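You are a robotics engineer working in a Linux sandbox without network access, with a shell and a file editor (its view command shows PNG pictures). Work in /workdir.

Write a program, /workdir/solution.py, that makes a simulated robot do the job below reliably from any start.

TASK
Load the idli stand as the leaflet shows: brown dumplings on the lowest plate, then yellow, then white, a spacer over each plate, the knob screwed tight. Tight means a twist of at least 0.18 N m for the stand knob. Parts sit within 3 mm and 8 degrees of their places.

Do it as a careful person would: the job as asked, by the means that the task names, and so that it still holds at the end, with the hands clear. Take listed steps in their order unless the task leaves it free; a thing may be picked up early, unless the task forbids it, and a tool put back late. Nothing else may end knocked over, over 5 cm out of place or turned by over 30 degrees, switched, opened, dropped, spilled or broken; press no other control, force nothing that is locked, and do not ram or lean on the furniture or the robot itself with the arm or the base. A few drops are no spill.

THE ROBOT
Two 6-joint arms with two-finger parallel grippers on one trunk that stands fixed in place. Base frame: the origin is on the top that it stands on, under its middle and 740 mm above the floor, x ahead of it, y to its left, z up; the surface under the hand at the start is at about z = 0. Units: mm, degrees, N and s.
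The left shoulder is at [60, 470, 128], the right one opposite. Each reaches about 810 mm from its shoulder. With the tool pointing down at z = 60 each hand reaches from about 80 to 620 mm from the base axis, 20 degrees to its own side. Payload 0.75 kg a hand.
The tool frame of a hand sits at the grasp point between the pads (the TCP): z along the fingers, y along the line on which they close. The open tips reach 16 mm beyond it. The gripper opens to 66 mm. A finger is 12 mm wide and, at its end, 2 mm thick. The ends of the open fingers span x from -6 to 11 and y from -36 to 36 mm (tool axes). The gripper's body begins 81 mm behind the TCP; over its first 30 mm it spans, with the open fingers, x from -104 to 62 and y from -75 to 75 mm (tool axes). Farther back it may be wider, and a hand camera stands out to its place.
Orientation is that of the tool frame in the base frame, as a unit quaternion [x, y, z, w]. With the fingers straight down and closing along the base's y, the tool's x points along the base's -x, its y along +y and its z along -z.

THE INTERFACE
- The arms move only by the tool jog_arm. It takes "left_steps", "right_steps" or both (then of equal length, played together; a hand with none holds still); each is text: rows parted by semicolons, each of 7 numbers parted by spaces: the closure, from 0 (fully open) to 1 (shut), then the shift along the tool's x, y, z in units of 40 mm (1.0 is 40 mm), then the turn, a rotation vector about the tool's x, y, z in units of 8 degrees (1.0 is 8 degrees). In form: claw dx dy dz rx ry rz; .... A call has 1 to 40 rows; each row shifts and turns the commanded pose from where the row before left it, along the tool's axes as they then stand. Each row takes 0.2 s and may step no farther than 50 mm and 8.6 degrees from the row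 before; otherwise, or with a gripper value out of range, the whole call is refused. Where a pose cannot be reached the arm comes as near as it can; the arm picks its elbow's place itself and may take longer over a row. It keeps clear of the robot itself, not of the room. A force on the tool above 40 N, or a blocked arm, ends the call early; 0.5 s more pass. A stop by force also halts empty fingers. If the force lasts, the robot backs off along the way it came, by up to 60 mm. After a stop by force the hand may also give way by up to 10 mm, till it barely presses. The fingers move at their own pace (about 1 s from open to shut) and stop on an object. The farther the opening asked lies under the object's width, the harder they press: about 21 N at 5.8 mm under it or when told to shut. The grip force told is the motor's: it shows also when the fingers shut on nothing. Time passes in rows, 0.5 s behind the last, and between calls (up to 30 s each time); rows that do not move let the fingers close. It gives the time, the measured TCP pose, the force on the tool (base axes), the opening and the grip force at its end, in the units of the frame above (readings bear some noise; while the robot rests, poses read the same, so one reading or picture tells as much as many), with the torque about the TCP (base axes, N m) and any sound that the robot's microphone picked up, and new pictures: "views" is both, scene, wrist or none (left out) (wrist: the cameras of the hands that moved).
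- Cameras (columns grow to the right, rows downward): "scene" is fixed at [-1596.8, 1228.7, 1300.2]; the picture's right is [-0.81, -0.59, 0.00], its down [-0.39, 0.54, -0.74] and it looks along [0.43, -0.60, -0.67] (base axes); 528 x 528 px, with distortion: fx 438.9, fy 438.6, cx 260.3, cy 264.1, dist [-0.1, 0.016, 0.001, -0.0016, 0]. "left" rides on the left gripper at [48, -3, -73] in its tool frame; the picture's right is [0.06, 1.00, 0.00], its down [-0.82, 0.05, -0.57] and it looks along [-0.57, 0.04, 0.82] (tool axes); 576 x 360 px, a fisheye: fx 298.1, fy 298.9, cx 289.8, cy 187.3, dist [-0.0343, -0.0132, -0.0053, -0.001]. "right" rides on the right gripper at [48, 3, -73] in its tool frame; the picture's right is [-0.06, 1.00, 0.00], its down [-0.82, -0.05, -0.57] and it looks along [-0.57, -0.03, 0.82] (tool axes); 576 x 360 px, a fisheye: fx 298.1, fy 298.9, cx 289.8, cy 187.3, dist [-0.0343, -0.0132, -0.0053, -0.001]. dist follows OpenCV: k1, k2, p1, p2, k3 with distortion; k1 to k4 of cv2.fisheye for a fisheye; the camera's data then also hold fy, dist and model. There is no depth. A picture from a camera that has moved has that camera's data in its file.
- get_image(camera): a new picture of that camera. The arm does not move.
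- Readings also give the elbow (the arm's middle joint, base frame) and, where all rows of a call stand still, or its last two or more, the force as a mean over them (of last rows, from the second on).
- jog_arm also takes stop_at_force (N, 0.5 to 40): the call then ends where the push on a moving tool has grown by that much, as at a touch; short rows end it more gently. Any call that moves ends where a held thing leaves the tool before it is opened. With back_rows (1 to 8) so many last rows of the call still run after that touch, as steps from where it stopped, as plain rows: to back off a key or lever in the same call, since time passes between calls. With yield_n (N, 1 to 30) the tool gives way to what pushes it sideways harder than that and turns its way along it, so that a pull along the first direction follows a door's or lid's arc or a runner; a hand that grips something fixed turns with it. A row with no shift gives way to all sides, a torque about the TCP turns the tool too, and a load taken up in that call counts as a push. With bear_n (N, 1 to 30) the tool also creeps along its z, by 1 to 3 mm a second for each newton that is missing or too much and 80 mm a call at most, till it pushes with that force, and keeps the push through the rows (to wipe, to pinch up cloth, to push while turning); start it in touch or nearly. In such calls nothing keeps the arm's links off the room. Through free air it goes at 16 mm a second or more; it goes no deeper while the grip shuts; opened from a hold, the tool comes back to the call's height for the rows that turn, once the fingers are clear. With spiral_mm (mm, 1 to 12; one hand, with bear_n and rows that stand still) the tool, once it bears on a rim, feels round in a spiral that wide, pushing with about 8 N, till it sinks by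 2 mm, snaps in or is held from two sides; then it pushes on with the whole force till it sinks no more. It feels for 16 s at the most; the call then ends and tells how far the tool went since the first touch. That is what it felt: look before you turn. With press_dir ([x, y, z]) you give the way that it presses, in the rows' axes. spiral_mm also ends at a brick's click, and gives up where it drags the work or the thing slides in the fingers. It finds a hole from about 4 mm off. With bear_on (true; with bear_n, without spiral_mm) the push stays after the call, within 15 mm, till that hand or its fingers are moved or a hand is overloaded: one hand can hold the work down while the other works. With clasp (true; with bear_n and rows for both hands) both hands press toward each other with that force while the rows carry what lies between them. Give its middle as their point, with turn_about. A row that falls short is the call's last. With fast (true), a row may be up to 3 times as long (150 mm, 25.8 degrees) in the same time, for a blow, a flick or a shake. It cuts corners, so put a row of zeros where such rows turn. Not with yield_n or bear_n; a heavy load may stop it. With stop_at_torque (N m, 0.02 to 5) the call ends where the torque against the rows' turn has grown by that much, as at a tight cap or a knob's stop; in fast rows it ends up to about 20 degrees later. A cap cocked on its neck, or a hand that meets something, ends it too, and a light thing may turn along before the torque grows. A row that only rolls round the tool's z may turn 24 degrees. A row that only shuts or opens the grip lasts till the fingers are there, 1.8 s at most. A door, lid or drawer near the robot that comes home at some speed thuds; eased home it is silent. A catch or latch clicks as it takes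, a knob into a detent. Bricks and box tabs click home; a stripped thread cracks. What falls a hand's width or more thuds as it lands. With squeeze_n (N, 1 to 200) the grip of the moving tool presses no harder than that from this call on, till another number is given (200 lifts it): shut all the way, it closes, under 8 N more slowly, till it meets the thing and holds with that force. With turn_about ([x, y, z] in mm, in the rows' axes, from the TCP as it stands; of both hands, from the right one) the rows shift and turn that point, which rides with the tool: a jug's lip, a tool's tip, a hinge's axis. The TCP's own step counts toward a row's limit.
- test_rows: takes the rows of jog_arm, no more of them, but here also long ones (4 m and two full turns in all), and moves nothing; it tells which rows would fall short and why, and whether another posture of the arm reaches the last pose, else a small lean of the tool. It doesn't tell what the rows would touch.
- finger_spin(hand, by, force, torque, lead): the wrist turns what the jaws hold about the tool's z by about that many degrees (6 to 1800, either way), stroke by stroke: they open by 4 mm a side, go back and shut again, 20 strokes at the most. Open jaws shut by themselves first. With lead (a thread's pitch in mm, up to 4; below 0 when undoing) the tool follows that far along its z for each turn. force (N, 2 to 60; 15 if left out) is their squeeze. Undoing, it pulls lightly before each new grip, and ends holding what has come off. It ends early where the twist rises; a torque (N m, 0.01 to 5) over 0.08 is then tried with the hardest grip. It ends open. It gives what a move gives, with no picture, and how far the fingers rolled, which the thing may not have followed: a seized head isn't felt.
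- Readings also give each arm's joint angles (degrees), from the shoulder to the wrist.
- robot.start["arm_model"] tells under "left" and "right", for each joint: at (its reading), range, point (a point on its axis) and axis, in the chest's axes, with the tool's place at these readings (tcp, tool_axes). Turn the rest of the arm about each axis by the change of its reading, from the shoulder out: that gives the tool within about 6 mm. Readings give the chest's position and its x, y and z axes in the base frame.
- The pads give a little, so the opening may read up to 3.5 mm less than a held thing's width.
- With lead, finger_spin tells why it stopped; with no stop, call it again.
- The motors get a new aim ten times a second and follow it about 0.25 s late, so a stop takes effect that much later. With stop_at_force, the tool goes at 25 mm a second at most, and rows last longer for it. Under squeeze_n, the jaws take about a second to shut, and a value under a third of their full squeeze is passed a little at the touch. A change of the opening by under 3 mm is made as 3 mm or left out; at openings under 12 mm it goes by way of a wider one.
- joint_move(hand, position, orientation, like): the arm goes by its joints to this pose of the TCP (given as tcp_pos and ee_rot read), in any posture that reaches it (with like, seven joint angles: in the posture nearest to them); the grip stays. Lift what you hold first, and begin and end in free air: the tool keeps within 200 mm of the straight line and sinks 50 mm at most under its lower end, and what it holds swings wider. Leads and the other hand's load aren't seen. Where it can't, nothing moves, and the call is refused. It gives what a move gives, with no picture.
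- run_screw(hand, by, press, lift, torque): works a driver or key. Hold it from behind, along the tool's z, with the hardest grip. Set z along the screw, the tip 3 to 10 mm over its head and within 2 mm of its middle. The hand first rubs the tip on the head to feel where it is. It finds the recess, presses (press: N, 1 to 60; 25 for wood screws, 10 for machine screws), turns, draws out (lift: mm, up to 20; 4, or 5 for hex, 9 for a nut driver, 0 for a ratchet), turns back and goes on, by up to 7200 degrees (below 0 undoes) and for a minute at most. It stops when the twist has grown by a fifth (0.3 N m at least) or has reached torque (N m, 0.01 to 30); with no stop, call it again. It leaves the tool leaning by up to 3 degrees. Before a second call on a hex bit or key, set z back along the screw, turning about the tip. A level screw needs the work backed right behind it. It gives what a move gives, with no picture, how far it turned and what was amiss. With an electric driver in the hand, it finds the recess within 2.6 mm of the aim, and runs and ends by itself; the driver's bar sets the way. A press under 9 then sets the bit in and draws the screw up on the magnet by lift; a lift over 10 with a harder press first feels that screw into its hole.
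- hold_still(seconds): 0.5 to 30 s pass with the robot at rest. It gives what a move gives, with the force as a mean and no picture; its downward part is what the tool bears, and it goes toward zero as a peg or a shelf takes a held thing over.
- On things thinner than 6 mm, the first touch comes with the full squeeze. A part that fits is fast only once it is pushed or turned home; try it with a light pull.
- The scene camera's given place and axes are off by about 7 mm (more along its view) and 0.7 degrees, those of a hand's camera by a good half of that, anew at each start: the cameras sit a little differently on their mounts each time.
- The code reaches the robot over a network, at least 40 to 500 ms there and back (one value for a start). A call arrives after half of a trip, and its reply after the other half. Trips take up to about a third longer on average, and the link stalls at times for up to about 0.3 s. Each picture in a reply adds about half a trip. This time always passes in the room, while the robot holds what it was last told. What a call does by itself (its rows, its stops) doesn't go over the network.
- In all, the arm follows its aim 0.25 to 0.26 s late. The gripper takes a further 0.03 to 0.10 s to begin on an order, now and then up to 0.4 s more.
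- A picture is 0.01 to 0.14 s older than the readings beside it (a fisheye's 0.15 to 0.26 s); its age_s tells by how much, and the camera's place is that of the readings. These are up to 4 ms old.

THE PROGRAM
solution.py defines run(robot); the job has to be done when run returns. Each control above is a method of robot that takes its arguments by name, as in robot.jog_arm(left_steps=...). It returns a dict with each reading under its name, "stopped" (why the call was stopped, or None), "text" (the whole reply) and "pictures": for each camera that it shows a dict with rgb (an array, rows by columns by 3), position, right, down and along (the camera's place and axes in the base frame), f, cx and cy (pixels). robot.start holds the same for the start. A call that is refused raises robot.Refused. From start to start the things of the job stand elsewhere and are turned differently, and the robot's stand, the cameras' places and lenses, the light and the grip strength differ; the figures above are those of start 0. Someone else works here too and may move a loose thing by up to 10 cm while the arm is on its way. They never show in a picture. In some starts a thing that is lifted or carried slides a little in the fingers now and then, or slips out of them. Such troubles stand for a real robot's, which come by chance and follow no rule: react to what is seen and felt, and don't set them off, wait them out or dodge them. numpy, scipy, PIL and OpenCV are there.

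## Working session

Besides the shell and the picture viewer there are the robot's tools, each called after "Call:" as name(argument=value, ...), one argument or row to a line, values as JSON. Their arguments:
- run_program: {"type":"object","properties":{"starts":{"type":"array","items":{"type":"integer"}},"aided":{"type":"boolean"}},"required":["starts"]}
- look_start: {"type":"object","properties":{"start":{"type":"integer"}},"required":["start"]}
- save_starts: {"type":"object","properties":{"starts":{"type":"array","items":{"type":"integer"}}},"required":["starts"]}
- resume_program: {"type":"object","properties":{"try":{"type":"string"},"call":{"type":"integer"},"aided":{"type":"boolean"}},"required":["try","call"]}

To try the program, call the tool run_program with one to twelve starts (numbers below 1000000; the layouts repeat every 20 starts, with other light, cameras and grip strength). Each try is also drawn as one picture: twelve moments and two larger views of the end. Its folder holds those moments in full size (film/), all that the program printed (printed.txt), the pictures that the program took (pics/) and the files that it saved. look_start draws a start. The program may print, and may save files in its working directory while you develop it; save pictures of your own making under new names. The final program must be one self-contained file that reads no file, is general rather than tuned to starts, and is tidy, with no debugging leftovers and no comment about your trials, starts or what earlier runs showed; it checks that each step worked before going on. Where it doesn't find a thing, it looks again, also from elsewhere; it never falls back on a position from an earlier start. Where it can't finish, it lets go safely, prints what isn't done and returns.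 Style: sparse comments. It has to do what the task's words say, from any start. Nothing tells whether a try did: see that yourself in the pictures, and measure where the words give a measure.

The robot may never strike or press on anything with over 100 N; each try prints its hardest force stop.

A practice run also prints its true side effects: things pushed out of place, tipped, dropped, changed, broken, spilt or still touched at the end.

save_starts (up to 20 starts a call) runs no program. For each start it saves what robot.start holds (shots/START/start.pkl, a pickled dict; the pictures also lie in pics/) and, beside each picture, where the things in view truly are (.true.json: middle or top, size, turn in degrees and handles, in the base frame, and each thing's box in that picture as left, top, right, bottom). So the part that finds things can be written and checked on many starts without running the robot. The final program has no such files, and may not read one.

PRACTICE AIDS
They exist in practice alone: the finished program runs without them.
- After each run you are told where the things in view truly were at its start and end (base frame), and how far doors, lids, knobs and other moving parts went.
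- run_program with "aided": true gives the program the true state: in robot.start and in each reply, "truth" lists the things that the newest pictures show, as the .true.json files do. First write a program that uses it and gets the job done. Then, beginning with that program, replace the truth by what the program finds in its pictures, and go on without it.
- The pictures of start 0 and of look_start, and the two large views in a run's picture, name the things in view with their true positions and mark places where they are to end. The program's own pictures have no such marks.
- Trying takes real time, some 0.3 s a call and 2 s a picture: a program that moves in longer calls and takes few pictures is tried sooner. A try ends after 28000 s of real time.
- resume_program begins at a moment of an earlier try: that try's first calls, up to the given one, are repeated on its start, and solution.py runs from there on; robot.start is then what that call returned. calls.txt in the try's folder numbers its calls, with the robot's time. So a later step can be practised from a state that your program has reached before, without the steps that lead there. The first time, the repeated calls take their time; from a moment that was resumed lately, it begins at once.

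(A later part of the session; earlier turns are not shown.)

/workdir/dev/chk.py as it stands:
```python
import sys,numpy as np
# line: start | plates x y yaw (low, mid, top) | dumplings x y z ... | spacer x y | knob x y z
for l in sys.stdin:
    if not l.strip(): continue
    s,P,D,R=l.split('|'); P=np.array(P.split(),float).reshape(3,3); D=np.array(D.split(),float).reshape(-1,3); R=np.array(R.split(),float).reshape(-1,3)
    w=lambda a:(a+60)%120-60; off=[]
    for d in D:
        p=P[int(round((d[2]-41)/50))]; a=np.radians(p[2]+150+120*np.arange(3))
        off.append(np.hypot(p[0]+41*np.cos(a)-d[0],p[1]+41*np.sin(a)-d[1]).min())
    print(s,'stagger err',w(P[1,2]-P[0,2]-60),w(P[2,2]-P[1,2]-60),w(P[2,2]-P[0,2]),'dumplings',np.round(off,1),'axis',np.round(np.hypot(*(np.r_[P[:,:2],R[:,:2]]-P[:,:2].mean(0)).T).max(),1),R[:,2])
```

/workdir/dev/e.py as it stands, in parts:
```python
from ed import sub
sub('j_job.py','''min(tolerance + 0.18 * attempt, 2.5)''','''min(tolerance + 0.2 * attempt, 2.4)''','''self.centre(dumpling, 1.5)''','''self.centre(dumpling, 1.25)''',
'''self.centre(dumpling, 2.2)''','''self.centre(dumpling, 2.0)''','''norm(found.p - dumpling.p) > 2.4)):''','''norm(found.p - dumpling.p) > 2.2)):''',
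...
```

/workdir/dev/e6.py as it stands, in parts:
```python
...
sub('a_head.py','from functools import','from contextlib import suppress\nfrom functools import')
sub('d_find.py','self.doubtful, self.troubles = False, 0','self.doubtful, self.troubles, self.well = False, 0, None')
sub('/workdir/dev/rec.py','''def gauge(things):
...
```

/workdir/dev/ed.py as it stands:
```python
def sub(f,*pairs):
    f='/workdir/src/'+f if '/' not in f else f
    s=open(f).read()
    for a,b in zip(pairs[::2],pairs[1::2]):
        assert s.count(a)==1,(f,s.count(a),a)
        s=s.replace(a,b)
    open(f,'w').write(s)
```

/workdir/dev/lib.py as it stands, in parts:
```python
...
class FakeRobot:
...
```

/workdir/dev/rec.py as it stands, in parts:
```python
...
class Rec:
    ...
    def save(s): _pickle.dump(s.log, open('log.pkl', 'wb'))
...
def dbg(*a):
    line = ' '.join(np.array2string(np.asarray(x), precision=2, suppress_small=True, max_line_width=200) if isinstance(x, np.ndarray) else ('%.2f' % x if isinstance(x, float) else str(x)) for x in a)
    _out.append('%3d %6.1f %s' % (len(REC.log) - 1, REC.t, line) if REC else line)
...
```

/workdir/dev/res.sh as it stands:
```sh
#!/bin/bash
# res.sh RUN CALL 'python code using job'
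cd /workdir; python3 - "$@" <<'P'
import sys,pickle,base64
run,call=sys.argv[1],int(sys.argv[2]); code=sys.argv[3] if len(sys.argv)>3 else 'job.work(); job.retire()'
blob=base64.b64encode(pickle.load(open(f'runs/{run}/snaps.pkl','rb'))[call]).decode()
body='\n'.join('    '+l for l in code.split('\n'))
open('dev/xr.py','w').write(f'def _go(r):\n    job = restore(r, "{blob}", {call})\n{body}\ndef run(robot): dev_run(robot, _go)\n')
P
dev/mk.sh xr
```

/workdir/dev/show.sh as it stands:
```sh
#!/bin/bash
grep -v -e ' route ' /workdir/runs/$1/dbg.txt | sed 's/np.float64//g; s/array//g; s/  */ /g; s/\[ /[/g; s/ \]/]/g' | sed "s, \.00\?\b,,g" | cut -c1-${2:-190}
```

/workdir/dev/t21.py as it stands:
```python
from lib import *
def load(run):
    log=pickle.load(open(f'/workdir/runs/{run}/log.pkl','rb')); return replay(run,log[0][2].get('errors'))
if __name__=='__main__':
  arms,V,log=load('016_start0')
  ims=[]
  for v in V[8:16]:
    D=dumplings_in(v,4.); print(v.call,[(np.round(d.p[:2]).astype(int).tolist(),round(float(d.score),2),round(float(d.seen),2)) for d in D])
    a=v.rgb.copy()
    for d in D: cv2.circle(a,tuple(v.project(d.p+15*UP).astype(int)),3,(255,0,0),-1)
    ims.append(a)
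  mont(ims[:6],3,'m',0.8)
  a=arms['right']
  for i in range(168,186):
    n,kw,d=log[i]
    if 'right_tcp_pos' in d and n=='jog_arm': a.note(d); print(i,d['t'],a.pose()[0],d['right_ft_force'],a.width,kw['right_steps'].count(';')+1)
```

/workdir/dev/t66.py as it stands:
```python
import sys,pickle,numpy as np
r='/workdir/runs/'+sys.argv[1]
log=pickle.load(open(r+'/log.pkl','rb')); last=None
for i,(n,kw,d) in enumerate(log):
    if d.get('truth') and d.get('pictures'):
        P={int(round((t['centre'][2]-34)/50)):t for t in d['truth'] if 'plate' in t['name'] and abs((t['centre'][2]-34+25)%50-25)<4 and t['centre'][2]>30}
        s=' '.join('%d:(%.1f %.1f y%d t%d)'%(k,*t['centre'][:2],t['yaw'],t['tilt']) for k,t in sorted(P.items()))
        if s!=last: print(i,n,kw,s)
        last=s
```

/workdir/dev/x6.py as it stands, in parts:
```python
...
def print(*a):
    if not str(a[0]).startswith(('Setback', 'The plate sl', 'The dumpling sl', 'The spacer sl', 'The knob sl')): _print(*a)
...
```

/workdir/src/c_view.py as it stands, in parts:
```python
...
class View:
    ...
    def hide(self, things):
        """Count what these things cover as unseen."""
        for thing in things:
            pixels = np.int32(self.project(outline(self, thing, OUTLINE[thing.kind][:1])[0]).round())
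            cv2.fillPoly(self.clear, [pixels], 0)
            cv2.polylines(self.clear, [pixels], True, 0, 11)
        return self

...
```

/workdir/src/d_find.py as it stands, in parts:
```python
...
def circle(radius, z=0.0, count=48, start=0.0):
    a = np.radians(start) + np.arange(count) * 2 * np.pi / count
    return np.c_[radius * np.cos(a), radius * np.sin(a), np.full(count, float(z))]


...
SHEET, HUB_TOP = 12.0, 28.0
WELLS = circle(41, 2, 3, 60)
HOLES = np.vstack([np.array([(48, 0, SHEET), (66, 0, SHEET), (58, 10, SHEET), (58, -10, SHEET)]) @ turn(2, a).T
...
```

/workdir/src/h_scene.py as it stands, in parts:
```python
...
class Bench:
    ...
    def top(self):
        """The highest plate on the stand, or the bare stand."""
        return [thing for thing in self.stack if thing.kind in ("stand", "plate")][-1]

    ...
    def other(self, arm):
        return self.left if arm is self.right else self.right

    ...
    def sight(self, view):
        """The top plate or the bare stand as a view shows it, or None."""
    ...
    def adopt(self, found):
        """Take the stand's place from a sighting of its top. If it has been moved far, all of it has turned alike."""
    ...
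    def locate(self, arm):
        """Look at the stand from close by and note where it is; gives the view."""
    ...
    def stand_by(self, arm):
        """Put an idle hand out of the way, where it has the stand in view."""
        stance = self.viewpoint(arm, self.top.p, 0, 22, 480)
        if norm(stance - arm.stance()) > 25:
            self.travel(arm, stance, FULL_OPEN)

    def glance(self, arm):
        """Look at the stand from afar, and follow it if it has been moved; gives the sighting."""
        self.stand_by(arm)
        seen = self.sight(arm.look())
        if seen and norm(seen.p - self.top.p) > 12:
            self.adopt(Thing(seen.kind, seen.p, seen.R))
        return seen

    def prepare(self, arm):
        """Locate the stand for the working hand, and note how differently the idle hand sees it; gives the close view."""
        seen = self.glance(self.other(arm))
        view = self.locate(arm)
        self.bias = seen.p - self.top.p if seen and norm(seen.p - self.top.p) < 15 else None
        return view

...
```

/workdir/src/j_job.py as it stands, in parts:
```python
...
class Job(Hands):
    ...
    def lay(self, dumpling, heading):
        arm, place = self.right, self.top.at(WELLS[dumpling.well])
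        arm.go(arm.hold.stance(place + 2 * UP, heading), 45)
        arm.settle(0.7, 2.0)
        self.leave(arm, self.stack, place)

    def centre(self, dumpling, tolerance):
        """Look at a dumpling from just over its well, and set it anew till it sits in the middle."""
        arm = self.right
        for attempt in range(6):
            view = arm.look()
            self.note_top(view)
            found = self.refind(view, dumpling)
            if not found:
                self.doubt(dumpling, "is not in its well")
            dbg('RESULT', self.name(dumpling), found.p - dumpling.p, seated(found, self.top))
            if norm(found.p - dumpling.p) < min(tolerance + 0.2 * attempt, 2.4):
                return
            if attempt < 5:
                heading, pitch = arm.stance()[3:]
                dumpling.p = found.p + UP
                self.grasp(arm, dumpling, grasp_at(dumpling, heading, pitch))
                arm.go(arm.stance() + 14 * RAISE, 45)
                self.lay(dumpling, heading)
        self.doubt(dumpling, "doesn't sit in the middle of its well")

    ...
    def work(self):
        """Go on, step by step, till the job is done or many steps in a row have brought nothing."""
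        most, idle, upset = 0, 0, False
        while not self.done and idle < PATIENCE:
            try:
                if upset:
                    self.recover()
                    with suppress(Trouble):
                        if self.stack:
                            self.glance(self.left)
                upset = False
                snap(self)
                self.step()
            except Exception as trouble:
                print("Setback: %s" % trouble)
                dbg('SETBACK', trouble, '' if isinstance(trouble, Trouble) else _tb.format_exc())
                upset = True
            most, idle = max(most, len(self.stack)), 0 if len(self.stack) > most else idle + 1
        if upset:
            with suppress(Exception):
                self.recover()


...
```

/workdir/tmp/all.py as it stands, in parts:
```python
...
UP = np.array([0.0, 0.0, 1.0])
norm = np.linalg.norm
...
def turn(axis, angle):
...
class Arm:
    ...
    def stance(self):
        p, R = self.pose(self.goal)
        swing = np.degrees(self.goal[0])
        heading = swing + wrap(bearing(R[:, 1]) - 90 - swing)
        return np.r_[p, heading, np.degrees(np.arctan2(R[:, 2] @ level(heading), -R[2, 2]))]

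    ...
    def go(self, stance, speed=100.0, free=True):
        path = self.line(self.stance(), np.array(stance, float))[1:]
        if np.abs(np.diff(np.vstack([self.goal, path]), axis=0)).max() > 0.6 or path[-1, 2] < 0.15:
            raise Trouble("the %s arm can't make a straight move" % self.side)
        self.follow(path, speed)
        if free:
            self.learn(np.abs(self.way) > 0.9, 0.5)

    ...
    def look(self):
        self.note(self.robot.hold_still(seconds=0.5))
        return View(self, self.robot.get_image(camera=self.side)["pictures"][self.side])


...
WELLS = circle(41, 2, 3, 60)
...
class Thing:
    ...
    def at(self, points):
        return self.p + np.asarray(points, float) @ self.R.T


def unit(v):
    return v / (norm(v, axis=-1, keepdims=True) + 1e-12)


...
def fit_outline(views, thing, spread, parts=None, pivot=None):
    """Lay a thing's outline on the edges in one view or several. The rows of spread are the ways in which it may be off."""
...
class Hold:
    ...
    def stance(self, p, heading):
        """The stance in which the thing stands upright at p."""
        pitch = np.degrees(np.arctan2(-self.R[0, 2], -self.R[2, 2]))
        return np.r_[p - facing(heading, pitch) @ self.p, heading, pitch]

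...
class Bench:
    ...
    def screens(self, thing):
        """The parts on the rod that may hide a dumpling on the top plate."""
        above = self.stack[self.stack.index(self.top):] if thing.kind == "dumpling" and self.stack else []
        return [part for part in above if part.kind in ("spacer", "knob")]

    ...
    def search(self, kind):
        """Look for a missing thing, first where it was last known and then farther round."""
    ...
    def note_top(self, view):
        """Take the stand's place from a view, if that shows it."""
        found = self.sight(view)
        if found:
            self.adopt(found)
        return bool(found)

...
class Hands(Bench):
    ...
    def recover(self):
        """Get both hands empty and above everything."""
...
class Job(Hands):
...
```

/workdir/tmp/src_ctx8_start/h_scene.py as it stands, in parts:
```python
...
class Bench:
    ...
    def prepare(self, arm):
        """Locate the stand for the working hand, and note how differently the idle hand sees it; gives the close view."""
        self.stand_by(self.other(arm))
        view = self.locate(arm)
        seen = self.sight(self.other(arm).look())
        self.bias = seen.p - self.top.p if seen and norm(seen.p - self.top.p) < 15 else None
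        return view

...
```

```bash
cd /workdir/dev; python3 - <<'E'
from ed import sub
sub('h_scene.py','''    def glance(self, arm):
        """Look at the stand from afar, and follow it if it has been moved; gives the sighting."""
        self.stand_by(arm)
        seen = self.sight(arm.look())
        if seen and norm(seen.p - self.top.p) > 12:
            self.adopt(Thing(seen.kind, seen.p, seen.R))
        return seen
''','''    def glance(self, arm):
        """Look at the stand from afar, and follow it if it has been moved."""
        self.stand_by(arm)
        seen = self.sight(arm.look())
        if seen and norm(seen.p - self.top.p) > 8:
            self.adopt(seen)
''','''        seen = self.glance(self.other(arm))
        view = self.locate(arm)
''','''        self.stand_by(self.other(arm))
        view = self.locate(arm)
        seen = self.sight(self.other(arm).look())
''')
sub('j_job.py','''                    self.recover()
                    with suppress(Trouble):
                        if self.stack:
                            self.glance(self.left)
''','''                    self.recover()
                if upset and self.stack:
                    with suppress(Trouble):
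                        self.glance(self.left)
''')
E
./res.sh 041_start226 591; ./show.sh 041_start226 | grep SNAP | tr '\n' ';' | cut -c1-600
```

```text
built xr
 52 76.8 SNAP 52 1;108 164.4 SNAP 108 2;140 207.4 SNAP 140 3;164 243.8 SNAP 164 4;190 284.0 SNAP 190 5;205 309.4 SNAP 205 5;215 329.5 SNAP 215 5;250 379.4 SNAP 250 6;286 428.8 SNAP 286 7;316 474.2 SNAP 316 8;346 521.2 SNAP 346 9;386 575.6 SNAP 386 10;429 628.8 SNAP 429 11;468 681.8 SNAP 468 12;526 759.7 SNAP 526 13;568 816.5 SNAP 568 14;591 848.1 SNAP 591 15;629 892.0 SNAP 629 16;672 953.5 SNAP 672 17;814 1205.8 SNAP 814 17;843 1255.4 SNAP 843 16;853 1270.0 SNAP 853 16;918 1374.4 SNAP 918 16;974 1467.3 SNAP 974 16;1035 1568.6 SNAP 1035 16;1085 1649.1 SNAP 1085 16;1146 1749.2 SNAP 1146 16;1207 
```

Call:
resume_program(
  try="041_start226",
  call=591,
  aided=true,
)

```text
start 226: the program ran to its end; ended at 1374 s after 351 calls; force stops 0; side effects: none; picture: runs/042_start226/film.png
truly, at the start (base frame, mm): idli stand middle [309.0, 34.0, 92.0], turned -89.0 degrees; idli plate middle [251.0, 201.0, 18.0], turned -89.0 degrees; brass spacer middle [425.0, -133.0, 15.0], turned -90.0 degrees; brown dumpling middle [218.0, -150.0, 23.0], turned -90.0 degrees; brown dumpling middle [287.0, -225.0, 23.0], turned -90.0 degrees; brown dumpling middle [356.0, -300.0, 23.0], turned -90.0 degrees; idli plate middle [248.0, 365.0, 18.0], turned -89.0 degrees; brass spacer middle [425.0, -188.0, 15.0], turned -90.0 degrees; yellow dumpling middle [287.0, -150.0, 23.0], turned -90.0 degrees; yellow dumpling middle [356.0, -225.0, 23.0], turned -90.0 degrees; yellow dumpling middle [218.0, -300.0, 23.0], turned -90.0 degrees; idli plate middle [391.0, 286.0, 18.0], turned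 -89.0 degrees; brass spacer middle [425.0, -243.0, 15.0], turned -90.0 degrees; white dumpling middle [356.0, -150.0, 23.0], turned -90.0 degrees; white dumpling middle [218.0, -225.0, 23.0], turned -90.0 degrees; white dumpling middle [287.0, -300.0, 23.0], turned -90.0 degrees
truly, at the end (base frame, mm): idli stand middle [282.0, -33.0, 92.0], turned 148.0 degrees; idli plate middle [282.0, -33.0, 34.0], turned -119.0 degrees; brown dumpling middle [246.0, -14.0, 41.0], turned 102.0 degrees; idli plate middle [282.0, -34.0, 134.0], turned -116.0 degrees; yellow dumpling middle [249.0, -58.0, 91.0], turned -113.0 degrees; yellow dumpling middle [279.0, 6.0, 91.0], turned 61.0 degrees; idli plate middle [282.0, -34.0, 84.0], turned -175.0 degrees; brass spacer middle [282.0, -34.0, 159.0], turned 147.0 degrees; white dumpling middle [285.0, -73.0, 141.0], turned 124.0 degrees; white dumpling middle [313.0, -12.0, 141.0], turned 89.0 degrees; white dumpling middle [247.0, -16.0, 141.0], turned -177.0 degrees; stand knob middle [282.0, -33.0, 181.0], turned 141.0 degrees; green tray middle [320.0, 284.0, 7.0], turned -89.0 degrees; blue tray middle [320.0, -225.0, 7.0], turned -90.0 degrees
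```

```bash
cd /workdir/dev; ./show.sh 042_start226 150 | grep -v -e settled -e stroke -e "knob grip" -e wrench; python3 t66.py 042_start226; python3 chk.py <<'E'
226|282 -33 -119 282 -34 -175 282 -34 -116|246 -14 41 249 -58 91 279 6 91 285 -73 141 313 -12 141 247 -16 141|282 -34 159 282 -33 181
E
```

```text
 0 0.0 SNAP 591 15
 4 852.2 sight right plate [0.16 -0.16 0.] 0.75 1.00 105.08 12 0.70 T(0.0 -0.5 0.0 y-0 t0)
 6 853.7 sight left plate [-0.82 0.74 0.] 0.64 1.00 104.92 11 -0.68 T(0.8 -1.3 0.0 y0 t0)
 6 853.7 inspect [-0. -0. 0.] 0.56 1.00 white off -1.0 -1.0 z 142 tilt 0
 6 853.7 inspect [-1.02 1.67 0.] 0.64 1.00 white off -0.4 1.4 z 142 tilt 0
 6 853.7 inspect [-0.55 0.48 0.] 0.86 1.00 white off -0.6 0.6 z 142 tilt 0
 6 853.7 turn plate -11.48 14.61 105.00 25
 10 859.2 sight right plate [-0.04 -0.18 0.] 0.70 0.86 104.99 10 0.77 T(0.1 -0.3 0.0 y0 t0)
 13 863.7 hub 18.40 [0.21 0.76 0.18]
 20 875.5 sight right plate [0.25 0.36 0.] 0.72 1.00 93.82 12 0.92 T(-0.2 0.3 0.0 y0 t0)
 23 878.2 sight right plate [0.03 0.17 0.] 0.73 1.00 93.79 12 0.93 T(-0.2 0.2 0.0 y0 t0)
 25 879.6 sight left plate [-0.96 0.81 0.] 0.62 1.00 93.74 12 -1.56 T(0.7 -0.6 0.0 y0 t0)
 25 879.6 inspect [0.53 0.03 0.] 0.54 1.00 white off -1.0 -1.9 z 142 tilt 0
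 25 879.6 inspect [-0.55 2.04 0.] 0.64 1.00 white off -0.1 1.0 z 142 tilt 0
 25 879.6 inspect [-0.66 0.56 0.] 0.85 1.00 white off -0.9 -0.1 z 141 tilt 0
 25 879.6 choose right spacer 13.58 15.90 70.00 65.00 33
 29 885.3 refind spacer [0.17 0.42 0.] 0.94 1.00 T(-0.2 -0.5 0.0 t0)
 31 889.0 shut 16.80 [0.19 2.08 0.49]
 34 891.8 inhand spacer [-0.42 0.52 -0.73] [0. 0.15 0.] 0.82 0.82 T(0.2 -0.1 -0.2 t1)
 38 898.0 inhand spacer [-0.32 0.14 -0.26] [-0. -0.53 -0.] 0.78 0.78 T(0.3 0.0 -1.3 t0)
 40 899.4 sight left plate [-0.96 0.76 0.] 0.60 1.00 93.76 12 -1.42 T(0.7 -0.6 0.0 y0 t0)
 42 902.8 probe 14 [0.3 2.32 7.05] 181.28 T(0.4 -0.2 -0.3 t8) T(-0.2 -0.8 0.0 t0)
 43 904.0 probe 19 [-0.62 0.46 1.43] 170.65 T(0.4 -0.2 -0.7 t9) T(-0.2 -0.8 0.0 t0)
 44 905.5 down [-0.54 0.65 5.44]
 45 906.7 down [-0.55 0.55 5.14]
 46 907.9 leave spacer [-0.14 1.06 1.12] miss [-0.23 0.89 6.25] T(-0.0 -0.8 -0.1 t4)
 50 912.2 on rod spacer [0.32 1.39 -1.09] 0.67 1.00 -0.01 [0. 0.26 -0.9] T(-0.5 -1.2 1.1 t0)
 50 912.2 SNAP 641 16
 54 916.9 sight right plate [-0.09 0.26 0.] 0.73 1.00 93.69 12 0.64 T(-0.0 -0.1 0.0 y0 t0)
 56 918.3 sight left plate [-0.83 0.65 0.] 0.64 1.00 93.62 12 -0.54 T(0.7 -0.8 0.0 y0 t0)
 56 918.3 inspect [0. -0. 0.] 0.56 0.77 white off -1.0 -1.9 z 142 tilt 0
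 56 918.3 inspect [-0.8 2.81 0.] 0.59 1.00 white off -0.1 2.0 z 142 tilt 0
 56 918.3 inspect [-0.11 0.93 0.] 0.86 1.00 white off -0.9 0.9 z 142 tilt 0
 56 918.3 choose right dumpling 14.48 14.48 -15.00 -15.00 -5
 60 924.5 sight right plate [0.93 -0.71 0.] 0.66 0.84 93.66 11 0.78 T(-1.0 0.5 0.0 y0 t0)
 60 924.5 refind dumpling [-0.5 1.88 0.] 0.76 1.00 T(-0.8 0.4 1.5 t0)
 60 924.5 RESULT white [-0.5 1.88 0.] white off -0.1 2.0 z 142 tilt 0
 64 930.5 sight right plate [-0.91 0.87 0.] 0.73 0.99 93.72 12 0.91 T(-0.1 -0.3 0.0 y0 t0)
 66 931.9 sight left plate [-0.99 0.83 0.] 0.63 1.00 93.79 12 -0.80 T(0.7 -1.2 0.0 y0 t0)
 66 931.9 choose right knob 15.22 15.95 -40.00 65.00 0
 70 939.9 refind knob [0.58 -0.05 0.] 0.70 1.00 T(-0.8 -0.1 0.5 t0)
 73 944.3 shut 30.60 [-0.23 0.14 0.08]
 76 947.1 inhand knob [1.26 -0. -0.87] [-0. 4.25 0.25] 0.84 0.84 T(0.4 0.5 -0.9 t0)
 80 957.3 inhand knob [0.13 0.3 -0.81] [0.06 0.67 0.9] 0.79 0.79 T(0.6 0.9 -1.5 t4)
 82 958.8 sight left plate [-0.98 0.82 0.] 0.62 1.00 93.76 12 -1.33 T(0.8 -1.1 0.0 y0 t0)
 88 965.5 probe 14 [0.57 1.37 12.38] 185.97 T(0.2 -0.0 -1.5 t5) T(-0.1 -0.3 0.0 t0)
 91 968.3 inhand knob [0.21 0.11 0.28] [0.04 0.69 0.45] 0.81 0.81 T(-0.3 0.8 -0.6 t4)
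 93 969.8 sight left plate [-1.11 0.99 0.] 0.63 1.00 93.74 12 -1.01 T(0.9 -1.2 0.0 y0 t0)
 99 976.3 probe 14 [-0.26 -0.91 4.96] 178.85 T(0.1 0.6 -1.3 t0) T(-0.1 -0.3 0.0 t0)
100 980.4 leave knob [0.9 0.85 0.7] miss [-0.15 -1.51 3.58] T(-0.8 0.9 -1.0 t0)
102 983.3 SNAP 693 17
107 993.2 sight right plate [0.1 0.1 0.] 0.69 1.00 93.57 12 0.93 T(-0.1 -0.4 0.0 y0 t0)
111 1001.1 on rod knob [2.19 -0.76 4.89] 0.80 1.00 34.16 [0. 0.02 -0.09] T(-2.3 0.4 -5.4 t0)
116 1006.1 friction 0.07
199 1185.6 sight right plate [-2.56 -2.72 0.] 0.66 1.00 127.75 10 0.64 T(0.3 0.3 0.0 y0 t0)
203 1189.8 on rod knob [-0.35 0.6 0.79] 0.74 1.00 19.84 [0. 0.01 -0.07] T(-0.3 -0.3 -1.3 t0)
208 1194.8 friction 0.07
226 1214.1 sight right plate [-0.6 -0.16 0.] 0.72 1.00 103.08 12 0.59 T(-0.0 -0.5 0.0 y-0 t0)
230 1218.0 on rod knob [0.02 0.98 0.03] 0.78 1.00 38.86 [0. 0.02 -0.08] T(-0.0 -0.5 -0.5 t0)
235 1224.0 friction 0.07
250 1240.6 sight right plate [0.63 1.52 0.] 0.69 1.00 97.27 12 0.85 T(0.4 -0.0 0.0 y-0 t0)
254 1244.6 on rod knob [0.13 0.8 0.03] 0.80 1.00 33.25 [0. 0.01 -0.08] T(-0.7 -0.8 -0.5 t0)
259 1249.9 friction 0.06
275 1267.8 sight right plate [-0.23 -0.05 0.] 0.68 1.00 94.67 12 0.65 T(-0.4 0.0 0.0 y0 t0)
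279 1272.8 on rod knob [-2.6 -0.13 4.88] 0.85 1.00 31.68 [0. 0.02 -0.12] T(2.2 0.2 -5.4 t0)
284 1277.6 friction 0.07
295 1295.5 press [4.59 -7.11 28.82] [-0.6, 2.8, 17.8]
311 1312.9 SNAP 902 17
317 1324.4 sight right plate [-0.26 -0.52 0.] 0.69 1.00 93.81 12 0.73 T(-0.1 -0.4 0.0 y0 t0)
319 1326.0 sight left plate [-1.21 0.44 0.] 0.60 1.00 93.82 11 -0.88 T(1.1 -1.0 0.0 y0 t0)
319 1326.0 inspect [2.81 0.38 0.] 0.37 0.51 white off 2.0 -0.9 z 141 tilt 0
319 1326.0 inspect [1.07 1.15 0.] 0.59 1.00 white off 1.9 0.0 z 141 tilt 0
319 1326.0 inspect [0.27 1.99 0.] 0.85 1.00 white off 0.1 1.9 z 141 tilt 0
319 1326.0 choose right dumpling 13.97 13.97 35.00 35.00 0
323 1331.3 sight right plate [0.34 0.23 0.] 0.44 0.64 94.19 8 1.21 T(-0.2 -0.7 0.0 y-0 t0)
323 1331.3 refind dumpling [3.3 -0.65 0.] 0.66 0.79 T(-1.3 -1.1 -0.4 t0)
323 1331.3 RESULT white [3.3 -0.65 0.] white off 2.0 -0.9 z 141 tilt 0
325 1335.1 shut 34.00 [-0.28 -2.16 -0.38]
327 1338.0 leave dumpling [0.66 -0.07 3.9] miss [0.58 -0.2 -0.] T(-2.9 -0.7 0.7 t1)
328 1339.2 draw short 12 [2.15 5.09 5.11 5.14 7.99 11.69 11.71 12.91 17.55 19.79 20.84 23.9 12.01 -13.25 -46.66]
331 1342.2 sight right plate [0.32 0.09 0.] 0.40 0.66 94.44 8 1.26 T(-0.7 -0.7 0.0 y-0 t0)
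331 1342.2 refind dumpling [-1.81 -0.47 0.] 0.65 0.73 T(-1.6 -1.3 -0.3 t0)
331 1342.2 RESULT white [-1.81 -0.47 0.] white off -3.0 -0.9 z 141 tilt 0
331 1342.2 choose right dumpling 14.21 14.21 -25.00 -25.00 0
335 1350.6 sight right plate [-0.07 -0.64 0.] 0.53 0.88 93.80 8 0.80 T(-0.9 -0.1 0.0 y0 t0)
335 1350.6 refind dumpling [1.54 0.1 0.] 0.76 1.00 T(-0.7 -0.3 0.0 t0)
335 1350.6 RESULT white [1.54 0.1 0.] white off 1.9 0.0 z 141 tilt 0
335 1350.6 choose right dumpling 15.48 15.48 95.00 95.00 0
340 1359.1 sight right plate [-0.64 0.06 0.] 0.63 0.88 94.09 8 1.03 T(-0.2 -0.3 0.0 y-0 t0)
340 1359.1 refind dumpling [0.16 1.61 0.] 0.70 1.00 T(-0.2 -0.1 -0.0 t0)
340 1359.1 RESULT white [0.16 1.61 0.] white off 0.1 1.9 z 141 tilt 0
344 1363.8 sight right plate [-0.16 0.24 0.] 0.73 1.00 93.84 12 0.85 T(0.1 -0.4 0.0 y0 t0)
346 1365.3 sight left plate [-1.4 0.81 0.] 0.61 1.00 93.80 11 -1.20 T(1.4 -1.2 0.0 y0 t0)
349 1368.6 sight right plate [-0.09 -0.53 0.] 0.67 1.00 93.86 11 -0.03 T(0.2 0.1 0.0 y0 t0)
349 1368.6 on rod knob [-0.17 0.67 -0.24] 0.78 1.00 3.80 [0. 0.02 -0.1] T(0.3 0.4 -0.3 t0)
0 start {} 0:(285.0 -33.0 y0 t0) 1:(285.0 -33.0 y-56 t0) 2:(285.0 -33.0 y15 t0)
20 get_image {'camera': 'right'} 0:(285.0 -33.0 y0 t0) 1:(285.0 -33.0 y-56 t0) 2:(285.0 -32.0 y4 t0)
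50 get_image {'camera': 'right'} 0:(285.0 -33.0 y0 t0) 1:(285.0 -32.0 y-56 t0) 2:(285.0 -32.0 y4 t0)
199 get_image {'camera': 'right'} 0:(281.0 -34.0 y-86 t0) 1:(282.0 -34.0 y-142 t0) 2:(283.0 -34.0 y-82 t0)
226 get_image {'camera': 'right'} 0:(281.0 -34.0 y-110 t0) 1:(282.0 -35.0 y-167 t0) 2:(282.0 -35.0 y-107 t0)
250 get_image {'camera': 'right'} 0:(282.0 -32.0 y-116 t0) 1:(282.0 -33.0 y-172 t0) 2:(283.0 -33.0 y-113 t0)
275 get_image {'camera': 'right'} 0:(282.0 -32.0 y-118 t0) 1:(282.0 -33.0 y-175 t0) 2:(282.0 -33.0 y-115 t0)
317 get_image {'camera': 'right'} 0:(282.0 -33.0 y-119 t0) 1:(282.0 -34.0 y-175 t0) 2:(282.0 -34.0 y-116 t0)
226 stagger err 4.0 -1.0 3.0 dumplings [0.9 0.8 1.  1.9 3.1 1.9] axis 0.7 [159. 181.]
```

```bash
cd /workdir/dev; cat > t71.py <<'E'
import glob,re,numpy as np,collections
S=collections.defaultdict(list)
for r in sorted(glob.glob('/workdir/runs/03[2-9]*')+glob.glob('/workdir/runs/04[12]*')):
    try: L=open(r+'/dbg.txt').read().split('\n')
    except: continue
    knob=False; sp=False; score=0
    for l in L:
        if 'leave knob' in l: knob=True
        if 'leave spacer' in l: sp=True
        if 'leave plate' in l: sp=False
        n=lambda s:[float(x) for x in re.findall(r'-?\d+\.?\d*',s)]
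        if ' refind dumpling' in l: score=n(l.split(']')[1])[0]
        m=re.search(r'(inspect|RESULT \w+) \[(.*?)\](.*?)(\w+) off (\S+) (\S+) z',l)
        if m:
            e=np.array(n(m[2])[:2])-[float(m[5]),float(m[6])]
            sc=n(m[3])[0] if m[1]=='inspect' else score
            if np.abs(e).max()<9: S[m[1][:6],m[4],'knob' if knob else 'spacer' if sp else '',sc>0.58].append(np.r_[e,np.hypot(float(m[5]),float(m[6]))])
for k in sorted(S):
    e=np.array(S[k]); print(k,len(e),'mean',e[:,:2].mean(0).round(2),'sd',e[:,:2].std(0).round(2),'p95',np.percentile(np.hypot(*e[:,:2].T),95).round(1),'| true rms %.2f max %.1f >2.5: %d'%(np.sqrt((e[:,2]**2).mean()),e[:,2].max(),(e[:,2]>2.5).sum()))
E
python3 t71.py
```

```text
('RESULT', 'brown', '', False) 1 mean [-0.09 -0.01] sd [0. 0.] p95 0.1 | true rms 0.22 max 0.2 >2.5: 0
('RESULT', 'brown', '', True) 118 mean [ 0.03 -0.2 ] sd [0.47 0.5 ] p95 1.3 | true rms 1.41 max 3.8 >2.5: 5
('RESULT', 'brown', 'spacer', True) 1 mean [0.29 0.11] sd [0. 0.] p95 0.3 | true rms 2.22 max 2.2 >2.5: 0
('RESULT', 'white', '', False) 3 mean [1.56 1.97] sd [0.4  0.83] p95 3.1 | true rms 2.05 max 2.8 >2.5: 1
('RESULT', 'white', '', True) 111 mean [-0.01  0.04] sd [0.5  0.47] p95 1.2 | true rms 1.43 max 3.7 >2.5: 8
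('RESULT', 'white', 'knob', False) 1 mean [ 1.34 -0.47] sd [0. 0.] p95 1.4 | true rms 0.91 max 0.9 >2.5: 0
('RESULT', 'white', 'knob', True) 68 mean [ 0.05 -0.01] sd [0.61 0.5 ] p95 1.3 | true rms 1.35 max 3.1 >2.5: 2
('RESULT', 'white', 'spacer', False) 1 mean [0.49 0.36] sd [0. 0.] p95 0.6 | true rms 0.36 max 0.4 >2.5: 0
('RESULT', 'white', 'spacer', True) 6 mean [ 0.13 -0.26] sd [0.38 0.21] p95 0.7 | true rms 1.26 max 2.0 >2.5: 0
('RESULT', 'yello', '', True) 137 mean [-0.04  0.03] sd [0.53 0.49] p95 1.2 | true rms 1.60 max 4.0 >2.5: 7
('inspec', 'brown', '', False) 3 mean [ 0.7  -0.31] sd [0.23 0.07] p95 1.0 | true rms 1.70 max 2.4 >2.5: 0
('inspec', 'brown', '', True) 108 mean [0.32 0.06] sd [0.49 0.54] p95 1.2 | true rms 1.12 max 2.9 >2.5: 1
('inspec', 'brown', 'spacer', False) 4 mean [-0.08 -0.42] sd [0.27 0.21] p95 0.7 | true rms 0.92 max 1.5 >2.5: 0
('inspec', 'brown', 'spacer', True) 86 mean [-0.15 -0.25] sd [0.46 0.53] p95 1.3 | true rms 1.20 max 2.9 >2.5: 2
('inspec', 'white', '', False) 19 mean [1.01 0.95] sd [0.33 0.47] p95 2.2 | true rms 1.14 max 2.4 >2.5: 0
('inspec', 'white', '', True) 68 mean [-0.09  0.48] sd [0.56 0.54] p95 1.6 | true rms 1.03 max 1.9 >2.5: 0
('inspec', 'white', 'knob', False) 32 mean [0.75 1.05] sd [1.46 2.27] p95 7.1 | true rms 1.35 max 3.1 >2.5: 1
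('inspec', 'white', 'knob', True) 49 mean [0.12 0.23] sd [0.57 0.61] p95 1.5 | true rms 1.35 max 3.0 >2.5: 1
('inspec', 'white', 'spacer', False) 40 mean [1.04 1.39] sd [0.43 1.07] p95 2.4 | true rms 1.84 max 3.2 >2.5: 1
('inspec', 'white', 'spacer', True) 104 mean [-0.01  0.4 ] sd [0.43 0.49] p95 1.2 | true rms 1.00 max 2.1 >2.5: 0
('inspec', 'yello', '', True) 93 mean [0.17 0.39] sd [0.48 0.56] p95 1.4 | true rms 1.33 max 2.5 >2.5: 0
('inspec', 'yello', 'spacer', False) 1 mean [-0.25 -0.53] sd [0. 0.] p95 0.6 | true rms 1.27 max 1.3 >2.5: 0
('inspec', 'yello', 'spacer', True) 83 mean [-0.01 -0.23] sd [0.51 0.59] p95 1.4 | true rms 1.20 max 2.5 >2.5: 0
```

```bash
cd /workdir/dev; sed -n 1,42p rec.py; cat > t72.py <<'E'
from t21 import *
from multiprocessing import Pool
def one(run):
    try: arms,V,log=load(run)
    except Exception as e: return []
    out=[]; job=Job(FakeRobot(log[0][2]))
    for v in V:
        T=v.truth or []
        if v.arm.side!='right' or v.width<40 or not log[v.call][2].get('truth'): continue
        P=[t for t in T if 'plate' in t['name'] and abs(t['centre'][2]-134)<2]
        D=[t for t in T if 'white' in t['name'] and abs(t['centre'][2]-141)<3]
        if not P or len(D)<2: continue
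        c=np.array(P[0]['centre']); top=Thing('plate',[c[0],c[1],120],turn(2,np.radians(P[0]['yaw']+90)))
        if norm(v.p-top.p)>300: continue
        job.stack=[Thing('stand',[c[0],c[1],0]),top]; W=top.at(WELLS)
        if any('spacer' in t['name'] and abs(t['centre'][2]-159)<3 for t in T): job.stack.append(Thing('spacer',[c[0],c[1],148]))
        for t in T:
            if 'knob' in t['name'] and 178<t['centre'][2]<192: job.stack.append(Thing('knob',[c[0],c[1],170 if t['centre'][2]<184 else 177]))
        n=len(job.stack)-2
        if not job.note_top(v): continue
        for d in D:
            k=norm((W-d['centre'])[:,:2],axis=1).argmin(); true=(d['centre']-W[k])[:2]
            th=Thing('dumpling',top.at(WELLS[k]),top.R)
            f=fit_outline(v.hide(job.screens(th)),th,[2,2,0,0,0,0])
            ray=th.middle-v.p; u=unit(ray[:2]); e=(f.p-th.p)[:2]-true
            out.append((n,v.call,norm(ray),np.degrees(np.arctan2(norm(ray[:2]),-ray[2])),u@unit((th.p-top.p)[:2]),f.seen,f.score,e@u,np.cross(u,e)))
    return out
runs=[r.split('/')[-1] for r in sorted(glob.glob('/workdir/runs/03[2-4]*')+glob.glob('/workdir/runs/04[12]*')) if '233' not in r]
with Pool(8) as p: R=p.map(one,runs)
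A=np.array([x for r in R for x in r]); np.save('../tmp/t72.npy',A); print(A.shape)
E
nproc; time python3 t72.py 2>&1 | tail -5
```

```text
Shell command timed out.
Tool interaction exceeded 880.0 seconds.
```

```bash

```

```text
(no output)
```

```bash
nproc; free -g; ps aux | grep -c t72; ps aux | grep t72 | head -12
```

```text
2
               total        used        free      shared  buff/cache   available
Mem:               3           0           3           0           0           3
Swap:              0           0           0
1
agent    10467  0.0  0.0   4320  2688 ?        S    01:33   0:00 grep t72
```

```bash
cd /workdir/dev; ls t72.py && python3 - <<'E'
s=open('t72.py').read()
s=s.replace("with Pool(8) as p: R=p.map(one,runs)","R=[one(r) for r in runs]").replace("from multiprocessing import Pool\n","")
open('t72.py','w').write(s)
E
sed -n 1,42p rec.py; time timeout 500 python3 t72.py 2>&1 | tail -5
```

```text
t72.py
import pickle as _pickle, time as _time, traceback as _tb
class Rec:
    def __init__(s, robot):
        s.r = robot; s.start = robot.start; s.Refused = robot.Refused; s.log = [('start', {}, robot.start)]; s.t = 0; s.base = 0; s.truth = robot.start.get('truth')
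    def __getattr__(s, n):
        f = getattr(s.r, n)
        def g(**kw):
            d = f(**kw); s.log.append((n, kw, d)); s.t = d.get('t', s.t); s.truth = d.get('truth') or s.truth; return d
        return g
    def save(s): _pickle.dump(s.log, open('log.pkl', 'wb'))
_out = []
def dbg(*a):
    line = ' '.join(np.array2string(np.asarray(x), precision=2, suppress_small=True, max_line_width=200) if isinstance(x, np.ndarray) else ('%.2f' % x if isinstance(x, float) else str(x)) for x in a)
    _out.append('%3d %6.1f %s' % (len(REC.log) - 1, REC.t, line) if REC else line)
REC = None
def dev_run(robot, fn):
    global REC
    REC = Rec(robot)
    try: fn(REC)
    except Exception: dbg(_tb.format_exc()); print(_tb.format_exc()[-600:])
    finally:
        REC.save(); open('dbg.txt', 'w').write('\n'.join(_out) + '\n')
_MID = {'stand': 92, 'plate': 14, 'spacer': 11, 'knob': 11.5, 'dumpling': 18.7}
_G = [1 + 0j, 0j]
def _kind(t): return next((k for k in ('knob', 'stand', 'plate', 'spacer', 'dumpling') if k in t['name']), None)
def _mine(t):
    c = _G[0] * complex(*t['centre'][:2]) + _G[1]; return np.array([c.real, c.imag, t['centre'][2]])
def gauge(job):
    things = job.loose + job.stack
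    REC.log[0][2]['errors'] = {'left': job.left.errors, 'right': job.right.errors}
    first = {}
    for n, kw, d in REC.log:
        for t in d.get('truth') or []: first[(t['name'], tuple(t['centre']))] = t
    A = []
    for th in things:
        T = [t for t in first.values() if _kind(t) == th.kind]
        if T:
            t = min(T, key=lambda t: norm(np.array(t['centre'][:2]) - th.p[:2]))
            if norm(np.array(t['centre'][:2]) - th.p[:2]) < 14: A.append((complex(*t['centre'][:2]), complex(*th.p[:2])))
    if len(A) > 3:
        A = np.array(A); _G[:] = np.linalg.lstsq(np.c_[A[:, 0], np.ones(len(A))], A[:, 1], rcond=None)[0]
    dbg('survey', {k: sum(t.kind == k for t in things) for k in _MID}, 'matched', len(A), 'cast', job.cast)
/workdir/dev/t72.py:25: DeprecationWarning: Arrays of 2-dimensional vectors are deprecated. Use arrays of 3-dimensional vectors instead. (deprecated in NumPy 2.0)
  out.append((n,v.call,norm(ray),np.degrees(np.arctan2(norm(ray[:2]),-ray[2])),u@unit((th.p-top.p)[:2]),f.seen,f.score,e@u,np.cross(u,e)))
(1425, 9)
real	1m25.093s
user	2m28.013s
sys	0m4.763s
```

```bash
cd /workdir/dev; cat > t73.py <<'E'
import numpy as np
A=np.load('../tmp/t72.npy'); n,call,dist,slant,far,seen,score,ea,ec=A.T
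def row(name,m):
    if m.sum()>2: print('%-44s n=%4d along %.2f±%.2f across %.2f±%.2f  >1.7: %d%%  score %.2f seen %.2f'%(name,m.sum(),ea[m].mean(),ea[m].std(),ec[m].mean(),ec[m].std(),100*(np.hypot(ea,ec)[m]>1.7).mean(),score[m].mean(),seen[m].mean()))
for dn,dm in (('close',dist<165),('mid',(dist>=165)&(dist<215)),('far',dist>=215)):
  for fn,fm in (('behind',far>0.85),('aside',(far<=0.85)&(far>0.3)),('near',far<=0.3)):
    for k in (0,1,2): row(f'{dn} {fn} parts={k}',dm&fm&(n==k)&(seen>0.3))
print()
for s0,s1 in ((0.3,0.6),(0.6,0.75),(0.75,0.9),(0.9,1.1)):
  for c0,c1 in ((0,0.45),(0.45,0.52),(0.52,0.58),(0.58,0.65),(0.65,0.75),(0.75,1)): row(f'seen {s0} score {c0}',(seen>=s0)&(seen<s1)&(score>=c0)&(score<c1))
print()
for a,b in ((0,10),(10,20),(20,30),(30,40),(40,70)):
  for fn,fm in (('behind',far>0.85),('aside',(far<=0.85)&(far>0.3)),('near',far<=0.3)): row(f'slant {a} {fn}',(slant>=a)&(slant<b)&fm&(seen>0.75))
E
python3 t73.py
```

```text
close behind parts=0                         n=  11 along 0.41±0.53 across 0.19±0.62  >1.7: 0%  score 0.72 seen 0.86
close behind parts=2                         n=  46 along 0.57±0.51 across 0.17±0.59  >1.7: 2%  score 0.74 seen 0.67
close near parts=0                           n=  43 along -0.09±0.50 across 0.02±0.42  >1.7: 0%  score 0.76 seen 1.00
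close near parts=1                           n=   4 along -0.04±0.24 across -0.31±0.41  >1.7: 0%  score 0.76 seen 1.00
close near parts=2                           n=  59 along 0.36±1.38 across 0.28±0.47  >1.7: 10%  score 0.70 seen 0.80
mid behind parts=0                           n=  16 along 0.88±1.41 across -0.04±0.48  >1.7: 12%  score 0.61 seen 0.92
mid behind parts=2                           n=  74 along 0.95±0.54 across 0.21±0.69  >1.7: 18%  score 0.72 seen 0.53
mid aside parts=0                            n=  50 along 0.83±1.27 across 0.17±0.58  >1.7: 20%  score 0.61 seen 0.88
mid aside parts=1                            n=   8 along 0.76±0.57 across 0.05±0.82  >1.7: 0%  score 0.57 seen 0.68
mid aside parts=2                            n= 137 along 0.39±1.94 across 0.11±1.68  >1.7: 35%  score 0.65 seen 0.78
mid near parts=0                             n=  14 along -0.05±0.39 across 0.11±0.51  >1.7: 0%  score 0.82 seen 1.00
mid near parts=1                             n=   7 along 0.59±0.27 across -0.00±0.37  >1.7: 0%  score 0.86 seen 1.00
mid near parts=2                             n= 191 along 0.77±1.30 across 0.05±0.78  >1.7: 19%  score 0.73 seen 0.93
far behind parts=0                           n=  25 along 1.29±0.50 across 0.02±0.48  >1.7: 20%  score 0.57 seen 1.00
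far behind parts=1                           n=  49 along 1.37±0.46 across -0.08±0.35  >1.7: 20%  score 0.62 seen 0.75
far behind parts=2                           n=  99 along 1.08±1.82 across -0.22±1.87  >1.7: 37%  score 0.53 seen 0.53
far aside parts=0                            n=  18 along 0.54±0.49 across 0.46±0.52  >1.7: 5%  score 0.68 seen 1.00
far aside parts=1                            n=  24 along 0.46±0.53 across 0.09±0.50  >1.7: 0%  score 0.67 seen 0.99
far aside parts=2                            n= 134 along 0.57±1.29 across 0.14±1.12  >1.7: 20%  score 0.62 seen 0.90
far near parts=0                             n=  26 along 0.11±0.80 across 0.27±0.49  >1.7: 3%  score 0.81 seen 0.99
far near parts=1                             n=  70 along 0.47±0.40 across 0.22±0.37  >1.7: 0%  score 0.80 seen 1.00
far near parts=2                             n= 100 along 0.36±0.92 across -0.02±0.52  >1.7: 6%  score 0.76 seen 0.97

seen 0.3 score 0                             n=  22 along 0.71±1.04 across 0.29±1.61  >1.7: 31%  score 0.40 seen 0.49
seen 0.3 score 0.45                          n=  45 along 0.74±2.07 across 0.31±1.65  >1.7: 35%  score 0.48 seen 0.51
seen 0.3 score 0.52                          n=  45 along 0.59±2.79 across -0.21±2.20  >1.7: 71%  score 0.55 seen 0.49
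seen 0.3 score 0.58                          n=  33 along 0.40±2.03 across -0.01±1.49  >1.7: 39%  score 0.62 seen 0.46
seen 0.3 score 0.65                          n=  55 along 0.82±1.37 across -0.00±1.09  >1.7: 32%  score 0.69 seen 0.48
seen 0.3 score 0.75                          n=  55 along 0.75±1.24 across 0.03±0.67  >1.7: 14%  score 0.80 seen 0.44
seen 0.6 score 0.45                          n=  16 along 0.74±1.62 across -1.38±2.77  >1.7: 62%  score 0.50 seen 0.65
seen 0.6 score 0.52                          n=  28 along 1.03±2.49 across -0.59±1.97  >1.7: 53%  score 0.55 seen 0.66
seen 0.6 score 0.58                          n=  16 along 1.37±2.37 across -0.63±1.20  >1.7: 43%  score 0.61 seen 0.69
seen 0.6 score 0.65                          n=  55 along 0.99±0.81 across 0.26±0.51  >1.7: 10%  score 0.69 seen 0.70
seen 0.6 score 0.75                          n=  13 along 0.52±0.43 across -0.19±0.82  >1.7: 0%  score 0.78 seen 0.70
seen 0.75 score 0.45                         n=   8 along 0.60±1.95 across 0.55±1.76  >1.7: 50%  score 0.49 seen 0.82
seen 0.75 score 0.52                         n=  22 along 1.12±1.30 across -0.07±0.52  >1.7: 50%  score 0.55 seen 0.80
seen 0.75 score 0.58                         n=  15 along 1.18±0.41 across -0.03±0.48  >1.7: 20%  score 0.61 seen 0.80
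seen 0.75 score 0.65                         n=  39 along 0.64±0.89 across 0.40±0.55  >1.7: 12%  score 0.70 seen 0.81
seen 0.75 score 0.75                         n=  21 along 0.24±0.64 across 0.23±0.55  >1.7: 0%  score 0.79 seen 0.80
seen 0.9 score 0                             n=   8 along 1.49±1.33 across -0.03±1.00  >1.7: 50%  score 0.40 seen 1.00
seen 0.9 score 0.45                          n=  27 along 1.09±2.35 across 0.27±0.85  >1.7: 44%  score 0.49 seen 1.00
seen 0.9 score 0.52                          n=  66 along 1.29±1.34 across 0.18±0.82  >1.7: 22%  score 0.55 seen 1.00
seen 0.9 score 0.58                          n= 105 along 0.79±0.81 across 0.30±0.55  >1.7: 12%  score 0.62 seen 1.00
seen 0.9 score 0.65                          n= 200 along 0.49±0.70 across 0.27±0.52  >1.7: 3%  score 0.70 seen 1.00
seen 0.9 score 0.75                          n= 318 along 0.24±0.46 across 0.01±0.45  >1.7: 0%  score 0.83 seen 1.00

slant 0 near                                 n=  33 along 0.21±0.56 across -0.01±0.49  >1.7: 0%  score 0.77 seen 0.93
slant 10 behind                              n=  31 along 0.36±0.45 across 0.24±0.58  >1.7: 0%  score 0.74 seen 0.84
slant 10 aside                               n=  48 along 0.36±0.52 across 0.24±0.44  >1.7: 0%  score 0.75 seen 1.00
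slant 10 near                                n= 284 along 0.22±0.47 across 0.02±0.45  >1.7: 0%  score 0.81 seen 1.00
slant 20 behind                              n=   6 along 0.93±0.72 across -0.10±0.41  >1.7: 16%  score 0.64 seen 0.86
slant 20 aside                               n= 158 along 0.65±0.64 across 0.24±0.60  >1.7: 10%  score 0.65 seen 0.96
slant 20 near                                n=  66 along 0.41±0.51 across 0.24±0.43  >1.7: 3%  score 0.75 seen 1.00
slant 30 behind                              n=  50 along 1.31±0.81 across -0.01±0.48  >1.7: 24%  score 0.56 seen 0.92
slant 30 aside                               n=  50 along 0.99±0.78 across 0.26±0.59  >1.7: 16%  score 0.60 seen 0.98
slant 30 near                                n=  46 along 1.43±1.54 across 0.23±0.76  >1.7: 30%  score 0.63 seen 0.99
slant 40 aside                               n=  26 along 0.19±2.23 across 0.39±1.38  >1.7: 34%  score 0.55 seen 0.96
slant 40 near                                n=  27 along 1.53±1.83 across 0.62±0.67  >1.7: 44%  score 0.61 seen 0.98
```

```bash
cd /workdir/dev; grep -n "WELLS" ../src/*.py; python3 - <<'E'
from ed import sub
sub('d_find.py','WELLS = circle(41, 2, 3, 60)','WELLS = circle(41, 2.8, 3, 60)')
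sub('j_job.py','arm.go(arm.hold.stance(place + 2 * UP, heading), 45)','arm.go(arm.hold.stance(place + 1.2 * UP, heading), 45)',
'dumpling.p = found.p + UP','dumpling.p = found.p',
'if norm(found.p - dumpling.p) < min(tolerance + 0.2 * attempt, 2.4):','if norm(found.p - dumpling.p) < (1.2 + 0.24 * attempt if attempt else tolerance):')
E
./res.sh 041_start233 711
```

```text
../src/d_find.py:17:WELLS = circle(41, 2, 3, 60)
../src/d_find.py:25:              *(circle(30, SHEET) + well * [1, 1, 0] for well in WELLS), *(circle(2, 0, 12) + hole for hole in HOLES)],
../src/h_scene.py:312:            dumpling.p, dumpling.R = top.at(WELLS[dumpling.well]), top.R
../src/j_job.py:187:        arm, place = self.right, self.top.at(WELLS[dumpling.well])
../src/j_job.py:235:        dumpling.well = max(empty, key=lambda k: norm(plate.at(WELLS[k]) - SHOULDER["right"]))
../src/j_job.py:236:        well = WELLS[dumpling.well]
built xr
```

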